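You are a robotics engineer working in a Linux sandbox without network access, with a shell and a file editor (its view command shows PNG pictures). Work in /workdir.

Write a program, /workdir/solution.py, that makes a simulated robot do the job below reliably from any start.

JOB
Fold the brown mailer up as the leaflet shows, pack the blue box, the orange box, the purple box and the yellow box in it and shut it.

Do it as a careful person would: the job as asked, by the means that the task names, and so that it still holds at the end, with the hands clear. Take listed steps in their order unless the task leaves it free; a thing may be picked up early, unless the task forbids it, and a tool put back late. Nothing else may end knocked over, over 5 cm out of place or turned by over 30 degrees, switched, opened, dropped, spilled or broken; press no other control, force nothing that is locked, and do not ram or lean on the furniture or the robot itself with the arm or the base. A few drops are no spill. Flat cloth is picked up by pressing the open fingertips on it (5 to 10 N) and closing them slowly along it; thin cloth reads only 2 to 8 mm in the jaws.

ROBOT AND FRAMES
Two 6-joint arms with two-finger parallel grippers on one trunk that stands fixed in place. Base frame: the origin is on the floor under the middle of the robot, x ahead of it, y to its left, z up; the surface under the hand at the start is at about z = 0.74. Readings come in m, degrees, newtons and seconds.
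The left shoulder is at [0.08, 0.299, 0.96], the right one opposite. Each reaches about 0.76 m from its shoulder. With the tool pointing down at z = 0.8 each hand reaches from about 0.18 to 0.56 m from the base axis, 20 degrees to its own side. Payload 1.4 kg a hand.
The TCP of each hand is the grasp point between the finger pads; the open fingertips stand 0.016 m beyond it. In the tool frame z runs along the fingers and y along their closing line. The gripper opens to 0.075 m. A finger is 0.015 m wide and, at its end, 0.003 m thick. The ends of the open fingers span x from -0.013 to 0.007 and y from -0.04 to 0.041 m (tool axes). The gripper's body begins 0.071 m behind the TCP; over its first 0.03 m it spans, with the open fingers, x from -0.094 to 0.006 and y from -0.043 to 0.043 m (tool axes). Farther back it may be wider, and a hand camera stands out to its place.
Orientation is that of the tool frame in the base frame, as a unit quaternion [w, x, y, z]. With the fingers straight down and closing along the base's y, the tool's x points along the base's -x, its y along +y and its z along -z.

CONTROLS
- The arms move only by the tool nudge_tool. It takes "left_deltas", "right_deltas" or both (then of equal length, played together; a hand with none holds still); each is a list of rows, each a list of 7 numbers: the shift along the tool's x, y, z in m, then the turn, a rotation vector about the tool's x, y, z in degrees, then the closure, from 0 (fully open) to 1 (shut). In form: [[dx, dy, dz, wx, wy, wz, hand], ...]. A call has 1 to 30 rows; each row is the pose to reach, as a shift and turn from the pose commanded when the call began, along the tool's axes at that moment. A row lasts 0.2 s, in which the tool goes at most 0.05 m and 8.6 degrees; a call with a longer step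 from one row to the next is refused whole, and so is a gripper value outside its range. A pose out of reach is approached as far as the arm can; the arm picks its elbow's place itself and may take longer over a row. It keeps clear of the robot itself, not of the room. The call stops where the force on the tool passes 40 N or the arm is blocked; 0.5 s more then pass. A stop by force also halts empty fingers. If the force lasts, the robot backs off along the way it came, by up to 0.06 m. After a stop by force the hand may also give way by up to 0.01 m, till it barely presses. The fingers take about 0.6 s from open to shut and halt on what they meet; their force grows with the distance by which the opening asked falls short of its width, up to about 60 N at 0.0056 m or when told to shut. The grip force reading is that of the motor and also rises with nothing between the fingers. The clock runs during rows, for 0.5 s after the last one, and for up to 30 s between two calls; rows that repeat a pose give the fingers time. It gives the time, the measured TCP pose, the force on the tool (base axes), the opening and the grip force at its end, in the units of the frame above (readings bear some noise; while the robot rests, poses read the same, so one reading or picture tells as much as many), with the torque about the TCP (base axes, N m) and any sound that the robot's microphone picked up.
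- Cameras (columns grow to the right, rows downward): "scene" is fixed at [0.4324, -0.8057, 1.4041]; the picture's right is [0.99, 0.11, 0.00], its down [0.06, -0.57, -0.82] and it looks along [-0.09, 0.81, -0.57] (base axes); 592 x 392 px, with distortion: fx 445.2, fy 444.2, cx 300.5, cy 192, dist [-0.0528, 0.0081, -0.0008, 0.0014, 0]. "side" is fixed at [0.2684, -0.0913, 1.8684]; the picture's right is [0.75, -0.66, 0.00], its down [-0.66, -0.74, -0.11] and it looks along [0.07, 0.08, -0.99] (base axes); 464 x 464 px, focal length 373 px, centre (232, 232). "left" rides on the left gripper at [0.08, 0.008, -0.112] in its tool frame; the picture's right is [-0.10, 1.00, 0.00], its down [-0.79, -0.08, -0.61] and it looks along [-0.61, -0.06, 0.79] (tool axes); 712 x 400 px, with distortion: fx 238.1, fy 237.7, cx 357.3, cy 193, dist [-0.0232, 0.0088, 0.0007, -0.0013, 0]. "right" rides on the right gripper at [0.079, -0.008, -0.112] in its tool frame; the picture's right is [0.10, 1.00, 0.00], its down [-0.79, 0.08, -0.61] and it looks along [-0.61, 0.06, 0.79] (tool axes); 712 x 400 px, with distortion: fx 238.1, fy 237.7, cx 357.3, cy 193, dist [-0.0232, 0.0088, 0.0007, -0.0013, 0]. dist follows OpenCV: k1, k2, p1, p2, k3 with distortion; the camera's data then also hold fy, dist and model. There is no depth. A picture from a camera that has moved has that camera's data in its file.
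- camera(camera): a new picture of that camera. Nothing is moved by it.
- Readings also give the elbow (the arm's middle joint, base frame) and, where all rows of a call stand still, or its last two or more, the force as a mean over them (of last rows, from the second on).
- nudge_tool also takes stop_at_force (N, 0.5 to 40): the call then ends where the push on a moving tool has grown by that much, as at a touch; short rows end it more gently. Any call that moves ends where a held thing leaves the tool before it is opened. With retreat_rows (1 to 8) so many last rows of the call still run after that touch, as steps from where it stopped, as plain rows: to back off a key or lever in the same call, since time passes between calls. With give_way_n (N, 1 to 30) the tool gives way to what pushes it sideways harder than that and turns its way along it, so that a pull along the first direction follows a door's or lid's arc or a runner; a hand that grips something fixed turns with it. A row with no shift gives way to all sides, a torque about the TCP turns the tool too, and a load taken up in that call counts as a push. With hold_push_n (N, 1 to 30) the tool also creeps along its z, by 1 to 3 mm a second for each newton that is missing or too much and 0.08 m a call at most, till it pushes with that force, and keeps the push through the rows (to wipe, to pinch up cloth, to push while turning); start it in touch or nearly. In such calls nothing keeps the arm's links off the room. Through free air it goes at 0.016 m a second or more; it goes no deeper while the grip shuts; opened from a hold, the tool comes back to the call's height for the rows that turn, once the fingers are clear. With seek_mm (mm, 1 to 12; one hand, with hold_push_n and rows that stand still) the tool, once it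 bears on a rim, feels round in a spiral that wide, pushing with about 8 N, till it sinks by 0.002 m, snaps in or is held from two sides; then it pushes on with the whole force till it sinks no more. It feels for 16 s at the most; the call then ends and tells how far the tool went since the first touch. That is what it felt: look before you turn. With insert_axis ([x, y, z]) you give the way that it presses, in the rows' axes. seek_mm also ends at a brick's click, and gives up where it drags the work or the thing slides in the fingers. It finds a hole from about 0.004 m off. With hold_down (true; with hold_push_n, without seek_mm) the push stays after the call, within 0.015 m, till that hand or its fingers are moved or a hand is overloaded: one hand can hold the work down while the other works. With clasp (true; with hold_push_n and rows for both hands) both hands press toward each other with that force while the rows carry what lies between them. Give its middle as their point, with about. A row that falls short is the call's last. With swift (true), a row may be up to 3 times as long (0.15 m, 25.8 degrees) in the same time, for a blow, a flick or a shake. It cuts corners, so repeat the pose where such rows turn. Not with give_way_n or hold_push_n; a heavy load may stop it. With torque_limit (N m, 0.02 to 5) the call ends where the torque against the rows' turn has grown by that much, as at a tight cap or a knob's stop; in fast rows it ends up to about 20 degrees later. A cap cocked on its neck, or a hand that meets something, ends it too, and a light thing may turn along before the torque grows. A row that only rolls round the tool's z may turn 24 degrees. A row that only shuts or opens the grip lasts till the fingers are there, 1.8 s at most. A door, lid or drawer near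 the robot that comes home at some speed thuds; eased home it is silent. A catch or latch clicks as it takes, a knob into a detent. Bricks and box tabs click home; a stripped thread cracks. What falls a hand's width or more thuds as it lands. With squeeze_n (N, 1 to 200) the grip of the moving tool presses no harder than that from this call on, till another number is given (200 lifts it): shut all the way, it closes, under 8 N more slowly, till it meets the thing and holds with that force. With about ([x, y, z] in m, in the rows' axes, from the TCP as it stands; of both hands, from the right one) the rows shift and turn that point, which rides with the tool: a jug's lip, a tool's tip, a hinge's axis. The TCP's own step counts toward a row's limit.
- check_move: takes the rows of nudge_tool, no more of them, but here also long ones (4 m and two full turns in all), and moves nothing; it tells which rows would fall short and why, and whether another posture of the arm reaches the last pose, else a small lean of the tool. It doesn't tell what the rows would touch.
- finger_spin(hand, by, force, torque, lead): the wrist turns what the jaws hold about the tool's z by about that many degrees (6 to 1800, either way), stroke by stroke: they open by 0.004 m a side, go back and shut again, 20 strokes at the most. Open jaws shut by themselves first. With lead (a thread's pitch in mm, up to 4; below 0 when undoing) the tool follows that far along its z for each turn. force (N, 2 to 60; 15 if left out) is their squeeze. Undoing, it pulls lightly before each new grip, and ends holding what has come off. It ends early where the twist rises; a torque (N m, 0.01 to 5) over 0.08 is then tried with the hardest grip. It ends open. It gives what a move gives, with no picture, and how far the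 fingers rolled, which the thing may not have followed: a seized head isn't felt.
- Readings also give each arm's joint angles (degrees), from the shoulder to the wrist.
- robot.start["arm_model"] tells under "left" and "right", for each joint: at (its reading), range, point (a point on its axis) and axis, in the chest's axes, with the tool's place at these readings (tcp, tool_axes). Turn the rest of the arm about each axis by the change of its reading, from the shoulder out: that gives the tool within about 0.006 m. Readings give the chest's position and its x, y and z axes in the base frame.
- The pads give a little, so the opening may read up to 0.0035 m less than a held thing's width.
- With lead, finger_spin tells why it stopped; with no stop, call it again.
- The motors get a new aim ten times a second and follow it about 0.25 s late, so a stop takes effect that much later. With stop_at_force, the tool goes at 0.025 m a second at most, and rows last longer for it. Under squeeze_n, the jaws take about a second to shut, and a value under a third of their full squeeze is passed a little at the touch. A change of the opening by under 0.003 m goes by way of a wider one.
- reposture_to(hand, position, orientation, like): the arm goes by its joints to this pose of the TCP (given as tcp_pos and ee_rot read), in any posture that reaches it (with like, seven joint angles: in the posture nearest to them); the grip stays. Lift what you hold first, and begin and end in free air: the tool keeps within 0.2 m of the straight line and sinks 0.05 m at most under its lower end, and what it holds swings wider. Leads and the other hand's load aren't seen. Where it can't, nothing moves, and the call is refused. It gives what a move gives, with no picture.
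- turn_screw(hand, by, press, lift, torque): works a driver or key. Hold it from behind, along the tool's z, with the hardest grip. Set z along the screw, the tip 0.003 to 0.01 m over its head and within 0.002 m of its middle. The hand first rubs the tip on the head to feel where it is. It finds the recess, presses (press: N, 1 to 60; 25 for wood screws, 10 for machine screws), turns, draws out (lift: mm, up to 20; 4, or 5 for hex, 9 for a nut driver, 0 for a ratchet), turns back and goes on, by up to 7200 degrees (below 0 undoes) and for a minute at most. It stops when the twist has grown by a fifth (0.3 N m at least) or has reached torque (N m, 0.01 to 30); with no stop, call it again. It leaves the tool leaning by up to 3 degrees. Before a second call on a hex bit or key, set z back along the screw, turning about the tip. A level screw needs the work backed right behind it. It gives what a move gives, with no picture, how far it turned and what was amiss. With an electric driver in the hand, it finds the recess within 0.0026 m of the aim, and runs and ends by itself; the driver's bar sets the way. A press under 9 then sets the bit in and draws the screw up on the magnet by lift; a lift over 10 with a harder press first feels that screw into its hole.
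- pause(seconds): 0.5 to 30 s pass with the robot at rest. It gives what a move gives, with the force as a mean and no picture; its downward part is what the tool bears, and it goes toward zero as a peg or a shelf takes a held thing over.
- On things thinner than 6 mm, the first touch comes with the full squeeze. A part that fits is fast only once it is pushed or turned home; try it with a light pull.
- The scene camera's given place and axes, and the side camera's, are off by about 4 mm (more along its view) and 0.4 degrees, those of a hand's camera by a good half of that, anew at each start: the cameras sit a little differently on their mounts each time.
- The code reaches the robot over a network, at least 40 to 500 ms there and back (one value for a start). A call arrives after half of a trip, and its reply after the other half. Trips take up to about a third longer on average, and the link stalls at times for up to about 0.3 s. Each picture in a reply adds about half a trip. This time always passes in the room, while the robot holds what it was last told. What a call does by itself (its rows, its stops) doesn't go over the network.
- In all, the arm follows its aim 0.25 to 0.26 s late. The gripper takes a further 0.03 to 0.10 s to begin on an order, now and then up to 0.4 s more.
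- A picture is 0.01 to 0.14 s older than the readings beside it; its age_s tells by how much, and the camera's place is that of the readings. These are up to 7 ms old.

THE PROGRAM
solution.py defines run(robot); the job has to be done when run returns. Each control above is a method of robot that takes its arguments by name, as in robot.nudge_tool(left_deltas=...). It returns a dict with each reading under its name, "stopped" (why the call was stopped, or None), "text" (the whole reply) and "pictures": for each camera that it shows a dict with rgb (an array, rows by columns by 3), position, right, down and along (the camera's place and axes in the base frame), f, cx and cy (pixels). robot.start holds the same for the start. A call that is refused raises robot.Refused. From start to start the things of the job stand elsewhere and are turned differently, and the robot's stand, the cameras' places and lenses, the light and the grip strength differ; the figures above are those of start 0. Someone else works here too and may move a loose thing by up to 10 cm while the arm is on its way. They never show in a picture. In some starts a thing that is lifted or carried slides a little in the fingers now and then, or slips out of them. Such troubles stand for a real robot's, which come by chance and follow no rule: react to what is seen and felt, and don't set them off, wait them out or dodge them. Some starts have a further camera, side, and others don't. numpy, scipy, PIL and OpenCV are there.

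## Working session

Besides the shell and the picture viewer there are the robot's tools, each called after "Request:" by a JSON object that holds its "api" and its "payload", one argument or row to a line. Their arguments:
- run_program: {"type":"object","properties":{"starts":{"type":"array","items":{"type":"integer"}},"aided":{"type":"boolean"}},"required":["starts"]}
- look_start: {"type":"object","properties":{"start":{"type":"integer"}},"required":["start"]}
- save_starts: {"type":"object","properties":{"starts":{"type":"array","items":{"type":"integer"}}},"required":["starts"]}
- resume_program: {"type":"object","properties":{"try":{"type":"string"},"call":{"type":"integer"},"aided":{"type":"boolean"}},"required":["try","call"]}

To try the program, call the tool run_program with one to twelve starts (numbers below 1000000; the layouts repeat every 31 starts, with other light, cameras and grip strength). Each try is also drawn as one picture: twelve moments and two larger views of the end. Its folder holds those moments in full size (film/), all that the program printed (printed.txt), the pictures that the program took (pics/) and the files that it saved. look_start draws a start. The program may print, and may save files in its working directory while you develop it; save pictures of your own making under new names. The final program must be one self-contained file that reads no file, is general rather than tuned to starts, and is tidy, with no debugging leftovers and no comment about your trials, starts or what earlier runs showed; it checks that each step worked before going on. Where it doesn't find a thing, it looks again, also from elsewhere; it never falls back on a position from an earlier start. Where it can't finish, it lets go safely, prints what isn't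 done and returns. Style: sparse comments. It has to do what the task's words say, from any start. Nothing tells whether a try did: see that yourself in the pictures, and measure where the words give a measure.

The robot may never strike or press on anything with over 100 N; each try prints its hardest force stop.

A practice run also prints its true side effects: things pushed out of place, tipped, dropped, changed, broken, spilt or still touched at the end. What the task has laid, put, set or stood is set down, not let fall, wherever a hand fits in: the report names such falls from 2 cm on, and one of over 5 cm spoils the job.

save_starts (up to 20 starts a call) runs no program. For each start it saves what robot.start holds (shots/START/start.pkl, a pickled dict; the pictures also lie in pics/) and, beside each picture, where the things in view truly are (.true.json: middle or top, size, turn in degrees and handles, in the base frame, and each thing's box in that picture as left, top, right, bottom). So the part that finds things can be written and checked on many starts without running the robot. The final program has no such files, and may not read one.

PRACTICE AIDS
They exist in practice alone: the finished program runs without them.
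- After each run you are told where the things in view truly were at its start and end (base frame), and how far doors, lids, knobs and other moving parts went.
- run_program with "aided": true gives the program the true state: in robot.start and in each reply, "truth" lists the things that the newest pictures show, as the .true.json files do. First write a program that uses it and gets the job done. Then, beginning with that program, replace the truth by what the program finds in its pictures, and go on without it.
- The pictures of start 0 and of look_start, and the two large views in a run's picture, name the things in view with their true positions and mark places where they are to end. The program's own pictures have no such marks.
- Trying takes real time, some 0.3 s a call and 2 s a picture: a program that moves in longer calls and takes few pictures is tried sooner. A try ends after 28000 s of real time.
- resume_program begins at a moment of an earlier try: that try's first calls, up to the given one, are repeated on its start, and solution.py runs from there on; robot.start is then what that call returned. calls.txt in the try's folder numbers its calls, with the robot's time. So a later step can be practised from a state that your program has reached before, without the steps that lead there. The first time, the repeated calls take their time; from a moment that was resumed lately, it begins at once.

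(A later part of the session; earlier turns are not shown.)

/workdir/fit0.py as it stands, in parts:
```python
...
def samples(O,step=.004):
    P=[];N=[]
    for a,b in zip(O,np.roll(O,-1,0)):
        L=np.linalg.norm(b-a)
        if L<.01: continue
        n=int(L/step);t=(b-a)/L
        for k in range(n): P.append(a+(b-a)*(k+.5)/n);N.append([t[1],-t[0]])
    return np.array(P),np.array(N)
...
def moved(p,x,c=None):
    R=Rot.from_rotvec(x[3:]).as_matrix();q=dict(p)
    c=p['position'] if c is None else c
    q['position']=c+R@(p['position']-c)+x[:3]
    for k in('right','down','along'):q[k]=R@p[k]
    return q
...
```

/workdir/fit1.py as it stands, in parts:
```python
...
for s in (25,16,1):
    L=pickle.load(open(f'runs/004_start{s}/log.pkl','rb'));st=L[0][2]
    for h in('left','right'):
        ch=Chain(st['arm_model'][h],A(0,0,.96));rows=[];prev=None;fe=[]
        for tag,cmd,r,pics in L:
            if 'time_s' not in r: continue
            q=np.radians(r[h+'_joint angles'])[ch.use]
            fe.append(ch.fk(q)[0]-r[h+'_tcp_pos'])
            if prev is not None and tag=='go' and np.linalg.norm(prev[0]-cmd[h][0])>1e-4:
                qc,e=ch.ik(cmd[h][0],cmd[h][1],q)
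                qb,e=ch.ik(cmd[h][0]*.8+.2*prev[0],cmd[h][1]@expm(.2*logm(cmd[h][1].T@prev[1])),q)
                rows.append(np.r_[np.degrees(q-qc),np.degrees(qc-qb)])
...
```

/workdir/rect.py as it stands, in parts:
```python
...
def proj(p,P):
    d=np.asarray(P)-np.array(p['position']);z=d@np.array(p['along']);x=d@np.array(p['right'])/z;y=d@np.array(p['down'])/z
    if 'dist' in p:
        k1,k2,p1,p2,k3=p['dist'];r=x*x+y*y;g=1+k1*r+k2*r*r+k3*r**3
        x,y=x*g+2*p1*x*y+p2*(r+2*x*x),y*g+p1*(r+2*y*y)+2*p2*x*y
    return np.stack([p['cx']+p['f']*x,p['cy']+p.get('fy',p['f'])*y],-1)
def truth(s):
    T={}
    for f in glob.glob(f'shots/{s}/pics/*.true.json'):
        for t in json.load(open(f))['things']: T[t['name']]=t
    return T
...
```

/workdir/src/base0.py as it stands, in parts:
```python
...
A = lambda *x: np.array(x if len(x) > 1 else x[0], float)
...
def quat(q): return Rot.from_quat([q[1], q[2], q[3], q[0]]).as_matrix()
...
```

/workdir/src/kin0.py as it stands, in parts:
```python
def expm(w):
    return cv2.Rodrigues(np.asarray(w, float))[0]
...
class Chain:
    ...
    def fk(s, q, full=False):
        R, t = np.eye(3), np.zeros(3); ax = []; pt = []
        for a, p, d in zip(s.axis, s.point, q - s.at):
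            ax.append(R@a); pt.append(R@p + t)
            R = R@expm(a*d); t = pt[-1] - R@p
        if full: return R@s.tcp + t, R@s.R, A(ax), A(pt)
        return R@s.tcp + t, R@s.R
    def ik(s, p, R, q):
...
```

View /workdir/v/a.png

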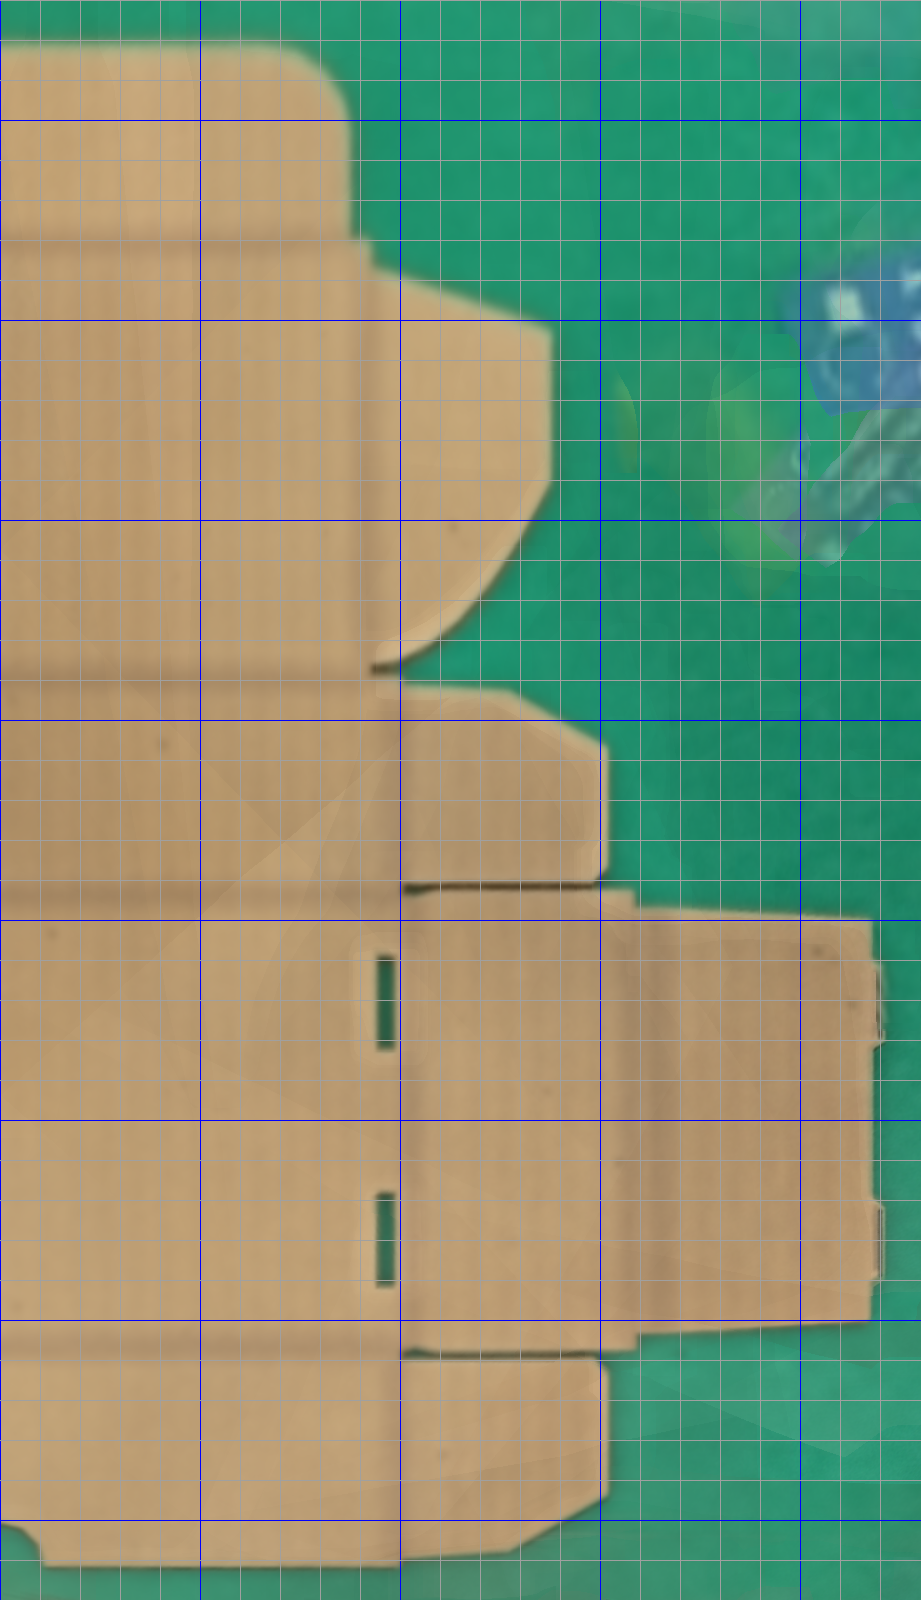

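```bash
cd /workdir; cat > fit3.py <<'E'
exec(open('src/base0.py').read());exec(open('src/kin0.py').read())
from fit0 import proj,truth,moved,samples,least_squares,map_coordinates
np.set_printoptions(precision=2)
half=np.array([(0,-100.5),(8,-103.5),(11,-111.5),(101,-111.5),(101,-109.3),(127.5,-107.6),(152,-93.7),(152,-62.3),(149,-59.3),(152,-57.5),(158.5,-57.5),(158.5,-53.3),(165,-53.3),(218,-50.2),(218,-41),(221,-39),(221,-30),(221,-21),(218,-18),(218,18),(221,21),(221,30),(221,39),(218,41),(218,50.2),(165,53.3),(158.5,53.3),(158.5,57.5),(152,57.5),(149,59.3),(152,62.3),(152,93.7),(127.5,107.6),(101,109.3),(94,113),(103,117),(113,124),(122,134),(130,146),(138,160),(138,197.5),(93,213.5),(93,221),(87.5,221),(87.5,250),(86,257.5),(82,263.6),(76,267.7),(68.5,269.2),(0,269.2)])
OUT=np.r_[half,(half*[-1,1])[::-1][1:-1]]/1000
P,N=samples(OUT)
for su in(1,-1):
    for sv in (1,-1):
        p,n=samples(A([(-2.35,-12),(-2.35,12),(2.35,12),(2.35,-12)])/1000+[su*.09635,sv*.0295])
def meas(p,c,a,x,tcp):
    R=np.array([[np.cos(a),-np.sin(a)],[np.sin(a),np.cos(a)]])
    W=np.c_[P@R.T+c[:2],np.full(len(P),.743)];NW=np.c_[N@R.T,np.zeros(len(P))]
    facing=((p['position']-W)*NW).sum(1)>0;W[facing,2]=.740
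    rgb=p['rgb'].astype(np.float32)
    for rng in(3,2):
        q=moved(p,x,tcp);U=proj(q,W);T=proj(q,W+np.cross([0,0,1],NW)*.001)-U;T/=np.linalg.norm(T,axis=1)[:,None]
        n=np.c_[T[:,1],-T[:,0]];n*=np.sign(((proj(q,W+NW*.001)-U)*n).sum(1))[:,None]
        s=np.arange(-4,4.01,.5);S=(U[:,None]+n[:,None]*s[None,:,None]).astype(np.float32)
        v=cv2.remap(rgb,S[...,0],S[...,1],cv2.INTER_LINEAR);v=(v[...,0]-v[...,1])/(v[...,0]+v[...,1]+10)
        i,o=v[:,:2].mean(1),v[:,-2:].mean(1);ok=(i>.03)&(o<-.15)&((W-q['position'])@q['along']>.03)
        e=np.clip((v-o[:,None])/(i-o+1e-9)[:,None],0,1).mean(1)*8.5-4.25
        E=U+n*e[:,None]
        r=least_squares(lambda x:np.r_[((proj(moved(p,x[:6],tcp),W[ok])-E[ok])*n[ok]).sum(1)+x[6],x[:3]/.02,x[3:6]/.1],np.r_[x,0],loss='soft_l1',f_scale=.3);x=r.x[:6]
    return r,W[ok],E[ok],n[ok]
D=pickle.load(open('v/D.pkl','rb'))
def grav(ch,q):
    p,R,ax,pt=ch.fk(q,True)
    ms=[(1,1.4,(pt[1]+pt[2])/2),(2,1.,(pt[2]+pt[3])/2),(3,.45,pt[4]),(4,.4,pt[5]),(5,.7,p+R@A(-.044,0,-.09))]
    return A([sum(m*9.8*np.cross(c-pt[j],-Z)@ax[j] for k,m,c in ms if k>=j) for j in range(6)])
for s in (25,16,1):
    st=pickle.load(open(f'shots/{s}/start.pkl','rb'));m=truth(s)['brown mailer'];c=np.array(m['centre']);a=np.radians(m['yaw'])
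    for h in('left','right'):
        ch=Chain(st['arm_model'][h],A(0,0,.96));O=[];fr=[];bi=[]
        for s_,cam,last,p,x,n,e in D:
            if s_!=s or cam!=h or n<80: continue
            tcp=A(last[h+'_tcp_pos']);r,W,E,n=meas(p,c,a,x,tcp)
            q=np.radians(last[h+'_joint angles'])[ch.use];O.append((q,grav(ch,q),p,W,E,n,r.x,tcp));fr.append(np.median(abs(r.fun)));bi.append(r.x[6])
        print(s,h,len(O),'free res',np.mean(fr),'bias',np.mean(bi),np.std(bi))
        def campose(x,o):
            q,g,p=o[:3];p0,R0=ch.fk(q);p1,R1=ch.fk(q+x[:6]+x[6:12]*g);Rm=R1@expm(x[15:18])@R0.T
            B=expm(A(0,0,x[21]));t=x[18:21]+c-B@c
            d=dict(p);d['position']=B@(p1+R1@(R0.T@(p['position']-p0)+x[12:15]))+t
            for k in('right','down','along'):d[k]=B@Rm@p[k]
            return d
        for name,sg in(('offs',1e-6),('comp',.01)):
            sig=np.r_[[.05]*6,[sg]*6,[.003]*3,[.005]*3,[.0005]*3,.007,1]
            def f(x): return np.concatenate([(((proj(campose(x,o),o[3])-o[4])*o[5]).sum(1)+x[22])[::2]*.5 for o in O]+[x/sig])
            r=least_squares(f,np.zeros(23),x_scale=sig,loss='soft_l1');x=r.x
            er=[]
            for o in O:
                d=campose(x,o);fq=moved(o[2],o[6][:6],o[7]);M=lambda d:A([d[k] for k in('right','down','along')]).T
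                er.append(fq['position']+M(fq)@M(d).T@(o[7]-d['position'])-o[7])
            print('  ',name,'res %.2f'%(2*np.median(abs(r.fun))),'off',np.degrees(x[:6]),'comp',np.degrees(x[7:12]),'mount',x[12:15]*1000,np.degrees(x[15:18]),'tcp rms',np.sqrt(np.mean(A(er)**2,0))*1000)
E
time python3 fit3.py
```

```text
25 left 15 free res 0.11814264210488924 bias 0.7088879383190476 0.21617961245322645
   offs res 0.54 off [ 0.15  0.31  0.33 -2.71  1.04  3.19] comp [ 0.  0. -0. -0. -0.] mount [ 5.12 -1.34 -4.2 ] [ 0.01 -0.28  0.01] tcp rms [0.92 1.35 1.16]
   comp res 0.40 off [ 0.52 -2.27  1.32 -2.52  1.12  3.27] comp [ 0.12  0.01  0.27  0.47 -0.  ] mount [ 3.75 -1.09 -3.69] [ 0.06 -0.13 -0.  ] tcp rms [0.79 1.51 0.99]
25 right 15 free res 0.12241362184329316 bias 0.6382042466766179 0.17847496612086933
   offs res 0.61 off [-0.55 -0.05  0.44 -0.53 -0.98  1.42] comp [ 0.  0.  0. -0.  0.] mount [ 5.52  1.8  -0.31] [ 0.09 -0.57 -0.03] tcp rms [0.99 1.65 1.23]
   comp res 0.53 off [-0.48 -0.74  0.02 -0.67 -0.87  1.27] comp [0.05 0.09 0.49 0.09 0.01] mount [4.37 1.3  1.19] [-0.01 -0.44 -0.02] tcp rms [1.01 1.29 0.69]
16 left 15 free res 0.10007282150579849 bias 0.6589046927920149 0.300435734075729
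   offs res 0.47 off [ 0.12  0.87 -0.46 -1.45 -0.61  2.8 ] comp [ 0.  0. -0. -0. -0.] mount [ 1.96 -1.46 -3.  ] [-0.12 -0.47  0.01] tcp rms [1.65 1.51 1.66]
   comp res 0.40 off [ 0.28 -1.99  0.73 -1.24 -0.47  2.98] comp [ 0.12 -0.02  0.42  0.91 -0.  ] mount [ 0.43 -0.29 -0.58] [ 0.07 -0.32 -0.02] tcp rms [1.64 2.08 1.29]
16 right 15 free res 0.11689666451215176 bias 0.744754694805835 0.266482953681032
   offs res 0.54 off [-1.63 -0.59  1.12 -0.58 -2.52  1.81] comp [-0.  0.  0.  0. -0.] mount [-0.12  0.92 -0.79] [-0.03 -0.15 -0.  ] tcp rms [1.14 1.89 1.27]
   comp res 0.46 off [-1.58 -0.87  0.83 -0.83 -2.51  1.77] comp [ 0.02  0.09  0.25  0.6  -0.  ] mount [-0.39  0.85  1.09] [ 0.01 -0.14  0.  ] tcp rms [1.08 1.73 1.22]
1 left 15 free res 0.11866442812266899 bias 0.4479713162888459 0.18603976010307963
   offs res 0.73 off [ 0.58  0.86  0.58 -3.1   1.23  2.39] comp [ 0.  0. -0. -0. -0.] mount [ 3.18 -1.46 -2.51] [-0.25 -0.51  0.01] tcp rms [1.99 1.61 1.4 ]
   comp res 0.55 off [ 0.97 -2.43  1.81 -2.51  1.45  2.65] comp [ 0.15 -0.05  0.23  0.1  -0.  ] mount [ 1.01 -1.11 -3.57] [-0.16 -0.25  0.  ] tcp rms [1.27 1.77 1.41]
1 right 15 free res 0.11059210420113509 bias 0.38375083624374845 0.22162150632053246
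   offs res 0.52 off [-0.6  -0.67  0.78  0.43  0.1   3.36] comp [-0.  0.  0. -0.  0.] mount [-0.83  0.74 -3.86] [ 0.08 -0.12  0.03] tcp rms [1.05 2.01 1.21]
   comp res 0.44 off [-0.62 -0.68  0.28  0.08  0.16  3.24] comp [0.04 0.07 0.45 0.46 0.  ] mount [-0.88  0.4  -1.25] [ 0.03 -0.13  0.04] tcp rms [1.01 1.6  0.94]
real	0m36.186s
user	0m31.878s
sys	0m0.181s
```

```bash
cd /workdir; python3 - <<'E'
src=open('fit3.py').read()
src=src.replace("for s in (25,16,1):\n    st","for s in (16,):\n    st").replace("(('offs',1e-6),('comp',.01))","(('offs',1e-6),)")
src+='''
        L=pickle.load(open(f'runs/004_start{s}/log.pkl','rb'))
        for o in O:
            def g(d):
                y=x.copy();y[:6]+=d[:6];return np.r_[((proj(campose(y,o),o[3])-o[4])*o[5]).sum(1)+d[6],d[:6]/.01]
            d=least_squares(g,np.zeros(7),loss='soft_l1',f_scale=.3).x
            cmd=[c_[h] for t,c_,r_,p_ in L if 'time_s' in r_ and np.allclose(np.radians(r_[h+'_joint angles'])[ch.use],o[0])][0]
            qc,_=ch.ik(cmd[0],cmd[1],o[0])
            print(np.degrees(o[0]).round(),'dq',np.degrees(d[:6]),'g',o[1][1:5].round(1),'lag',np.degrees(qc-o[0]).round(1))
'''
exec(src)
E
```

```text
16 left 15 free res 0.10007282150579849 bias 0.6589046927920149 0.300435734075729
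   offs res 0.47 off [ 0.12  0.87 -0.46 -1.45 -0.61  2.8 ] comp [ 0.  0. -0. -0. -0.] mount [ 1.96 -1.46 -3.  ] [-0.12 -0.47  0.01] tcp rms [1.65 1.51 1.66]
[-30.   5. 101.  74.  90. -30.] dq [-0.35 -0.    0.56 -0.71 -0.28 -0.45] g [ 5.9  5.3  0.2 -0. ] lag [-0.   0.1 -0.   0.  -0.1 -0. ]
[ 58.  36.  80.  55. 103. -69.] dq [-0.05  0.16 -0.13 -0.04 -0.04 -0.08] g [10.4  5.4  0.4 -0.2] lag [-0.1  0.5 -0.6  0.5  0.2 -0.6]
[ 45.  41.  66.  51.  90. -40.] dq [ 0.37  0.04  0.03 -0.08  0.27 -0.01] g [11.4  5.9  0.8  0. ] lag [-0.3  0.9 -1.1  0.2 -0.3  0.6]
[ 38.  -6. 146.  -7.  88. -44.] dq [ 0.64 -0.37  0.2   0.11  0.63  0.31] g [4.6 5.5 1.4 0. ] lag [-0.2 -0.1  0.6 -0.7 -0.3 -0.4]
[ 30.  19. 118.  21.  68.   8.] dq [ 0.34  0.08 -0.02 -0.32  0.33 -0.08] g [7.8 5.1 0.8 0.2] lag [-0.3  0.8 -0.9  0.7 -0.7  0.2]
[ 58.  39.  86.  38. 111.   2.] dq [-0.15  0.27 -0.3   0.07  0.04  0.13] g [10.7  5.4  0.7 -0.2] lag [ 0.2  0.5 -0.5  0.4  0.4 -0.4]
[ 32.  34. 109.   4.  96.  60.] dq [ 0.23 -0.24  0.38 -0.17  0.3   0.12] g [ 9.8  5.1  1.1 -0.1] lag [-0.2 -0.2  0.2 -0.3 -0.3  0.6]
[ 14.  29. 114.  13.  63.  48.] dq [-0.09  0.    0.56 -0.79 -0.16 -0.28] g [8.9 4.8 0.9 0.3] lag [ 0.1 -0.7 -0.3  0.7 -0.6 -0.3]
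[ 48.  19. 134. -16.  83. -67.] dq [-0.05  0.   -0.06 -0.02 -0.03 -0.09] g [7.3 4.6 1.3 0.1] lag [ 0.2 -0.2  0.2 -0.1  0.4 -0.2]
[30. 57. 64. 64. 72. 25.] dq [ 0.03 -0.19  0.67 -0.89  0.1  -0.25] g [12.   4.9  0.   0.2] lag [-0.1  1.  -0.9  0.4 -0.6  0.5]
[ 48.  51.  59.  68.  83. -10.] dq [-0.05  0.28 -0.   -0.26  0.27  0.15] g [11.8  5.3  0.3  0.1] lag [ 0.3 -0.8 -0.7  0.5  0.4 -0.3]
[ 21.   2. 133.  19.  65. -29.] dq [ 0.35 -0.03  0.17 -0.29  0.38  0.04] g [5.6 5.2 0.9 0.2] lag [-0.7 -0.7  1.1 -0.8 -0.7 -0.8]
[ 66.  22. 113.  12. 114. -55.] dq [-0.   -0.15  0.06  0.29  0.02 -0.03] g [ 8.6  5.4  1.1 -0.2] lag [ 0.1  0.7 -0.9 -0.1  0.3 -0.5]
[ 35.  18. 139. -17.  85.  70.] dq [ 0.05  0.09  0.58 -1.08  0.03 -0.27] g [6.9 4.3 1.3 0. ] lag [-0.1  0.4  0.3 -0.5 -0.3  0.4]
[ 60.  30. 107.  18.  97. -60.] dq [-0.    0.03 -0.06  0.03  0.03 -0.03] g [ 9.4  5.1  0.9 -0.1] lag [ 0.3  0.7 -0.5  0.3  0.3 -0.5]
16 right 15 free res 0.11689666451215176 bias 0.744754694805835 0.266482953681032
   offs res 0.54 off [-1.63 -0.59  1.12 -0.58 -2.52  1.81] comp [-0.  0.  0.  0. -0.] mount [-0.12  0.92 -0.79] [-0.03 -0.15 -0.  ] tcp rms [1.14 1.89 1.27]
[25.  5. 89. 85. 90. 25.] dq [ 0.46 -0.39  0.12  0.11  0.24  0.72] g [6.  5.2 0.2 0. ] lag [ 0.1  0.  -0.  -0.   0.   0.1]
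[ 31.  11. 142.  -9.  88.  40.] dq [ 0.37  0.01  0.08 -0.15  0.64  0.21] g [6.1 4.5 1.2 0. ] lag [ 0.4  0.8 -0.7 -0.9  0.2  0.3]
[ 29.  20. 109.  30.  73.  77.] dq [ 0.77 -0.14 -0.08  0.2   0.78  0.46] g [8.3 5.4 0.8 0.2] lag [-0.3  0.7 -0.7  0.4 -0.5  0.4]
[ 14.  12. 147. -18.  62.  81.] dq [ 0.44 -0.02  0.22 -0.46  0.37  0.11] g [5.9 4.2 1.2 0.2] lag [-0.1 -0.2  0.5 -0.8 -0.3  0.2]
[ 15.  13. 145. -13.  60.  69.] dq [ 0.33 -0.25  0.19 -0.31  0.7   0.35] g [6.  4.1 1.1 0.3] lag [ 0.4  0.9 -0.8  0.4 -0.5 -0.4]
[  12.   33.  105.   35.   53. -101.] dq [-0.06 -0.27  0.38 -0.42  0.21  0.24] g [9.2 4.5 0.4 0.4] lag [ 0.1  0.5 -0.3  0.3  0.7 -0.5]
[ 28.  11. 121.  24.  86. -22.] dq [ 0.08  0.16  0.2  -0.45  0.26  0.18] g [7.  5.3 0.9 0. ] lag [ 0.2 -0.5 -0.6  0.8  0.5  0.3]
[39. 50. 70. 77. 89. 90.] dq [ 0.19 -0.03  0.51 -0.76  0.38  0.6 ] g [11.   4.5 -0.4  0. ] lag [ 0.3  0.5 -0.  -0.  -0.3  0.6]
[ 42.   8. 122.  29. 109. -61.] dq [ 0.69  0.32 -0.1  -0.07  0.44  0.47] g [ 6.5  5.3  0.8 -0.2] lag [-0.  -0.7  0.4 -0.1 -0.3 -0.1]
[ 38.  18. 111.  27.  88.  -6.] dq [ 0.39  0.19  0.   -0.09  0.45  0.07] g [8.  5.5 0.9 0. ] lag [-0.1  0.7  0.3 -0.3 -0.   0.4]
[ -2.  18. 130.  14.  48.   6.] dq [ 0.28 -0.18  0.22 -0.49  0.23  0.27] g [6.9 4.3 0.7 0.4] lag [-0.4  0.5  0.5 -0.3 -0.9  0.2]
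[ 16.  12. 133.  14.  72.  66.] dq [ 0.3  -0.33  0.16 -0.07  0.47  0.41] g [6.4 4.6 0.8 0.2] lag [ 0.3 -0.6 -0.9  0.3  0.5  0.3]
[ 34.   6. 133.  10.  84. -31.] dq [ 0.01  0.48 -0.18 -0.26  0.28  0.02] g [6.1 5.2 1.1 0.1] lag [ 0.3 -0.5  0.3 -0.3  0.5 -0.3]
[ 52.   9. 136.   3. 113. -75.] dq [ 0.45  0.26 -0.25  0.12  0.57  0.3 ] g [ 6.3  4.9  1.1 -0.2] lag [ 0.2  0.4  0.8 -1.1  0.5 -0.6]
[ 22.   5. 143.  -4.  83.  62.] dq [ 0.73 -0.2  -0.02  0.16  0.73  0.25] g [5.6 4.8 1.2 0.1] lag [-0.3 -0.5  0.4 -0.4 -0.5  0.4]
```

```bash
cd /workdir; cat > fit4.py <<'E'
exec(open('src/base0.py').read());exec(open('src/kin0.py').read())
np.set_printoptions(precision=2)
for s in (25,16):
    L=pickle.load(open(f'runs/004_start{s}/log.pkl','rb'));st=L[0][2]
    for h in('left','right'):
        ch=Chain(st['arm_model'][h],A(0,0,.96));rows=[]
        for tag,cmd,r,pics in L:
            if 'time_s' not in r: continue
            q=np.radians(r[h+'_joint angles'])[ch.use]
            qc,e=ch.ik(cmd[h][0],cmd[h][1],q);p,R,ax,pt=ch.fk(q,True)
            tau=np.cross(ax,p-pt)@A(r[h+'_contact_force'])+ax@A(r[h+'_wrist_torque'])
            rows.append(np.r_[q-qc,tau])
        M=A(rows);print(s,h,A([np.polyfit(M[:,j],M[:,6+j],1)[0] for j in range(6)]),A([np.corrcoef(M[:,j],M[:,6+j])[0,1] for j in range(6)]))
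from rect import proj
L=pickle.load(open('runs/003_start0/log.pkl','rb'));ims=[]
for i,ax in((34,0),(37,1),(39,1)):
    r=L[i-1][2];p=L[i][3]['right'];R=quat(r['left_ee_rot']);t=A(r['left_tcp_pos'])
    u,v=np.meshgrid(np.arange(-.17,.13,.0005),np.arange(-.3,.05,.0005))
    P=t+u[...,None]*R[:,ax]+v[...,None]*R[:,2]+(0 if ax==0 else -.044*R[:,0])
    U=proj(p,P).astype(np.float32);im=cv2.remap(p['rgb'][...,::-1],U[...,0],U[...,1],cv2.INTER_CUBIC);ims.append((255*(im/255.)**.6).astype(np.uint8))
cv2.imwrite('v/a.png',np.hstack(ims))
E
python3 fit4.py
```

```text
25 left [  2.78   5.77  68.37 -16.93   2.27   3.88] [ 0.03  0.16  0.83 -0.31  0.09  0.38]
25 right [14.85  9.8  65.66  0.95  0.81  6.49] [0.22 0.31 0.77 0.02 0.04 0.47]
16 left [ 37.45  -2.42  59.04 -16.57  -7.33   5.67] [ 0.49 -0.05  0.63 -0.27 -0.41  0.36]
16 right [15.2  15.76 48.52  1.03 -7.49  5.12] [ 0.27  0.41  0.6   0.02 -0.3   0.26]
```

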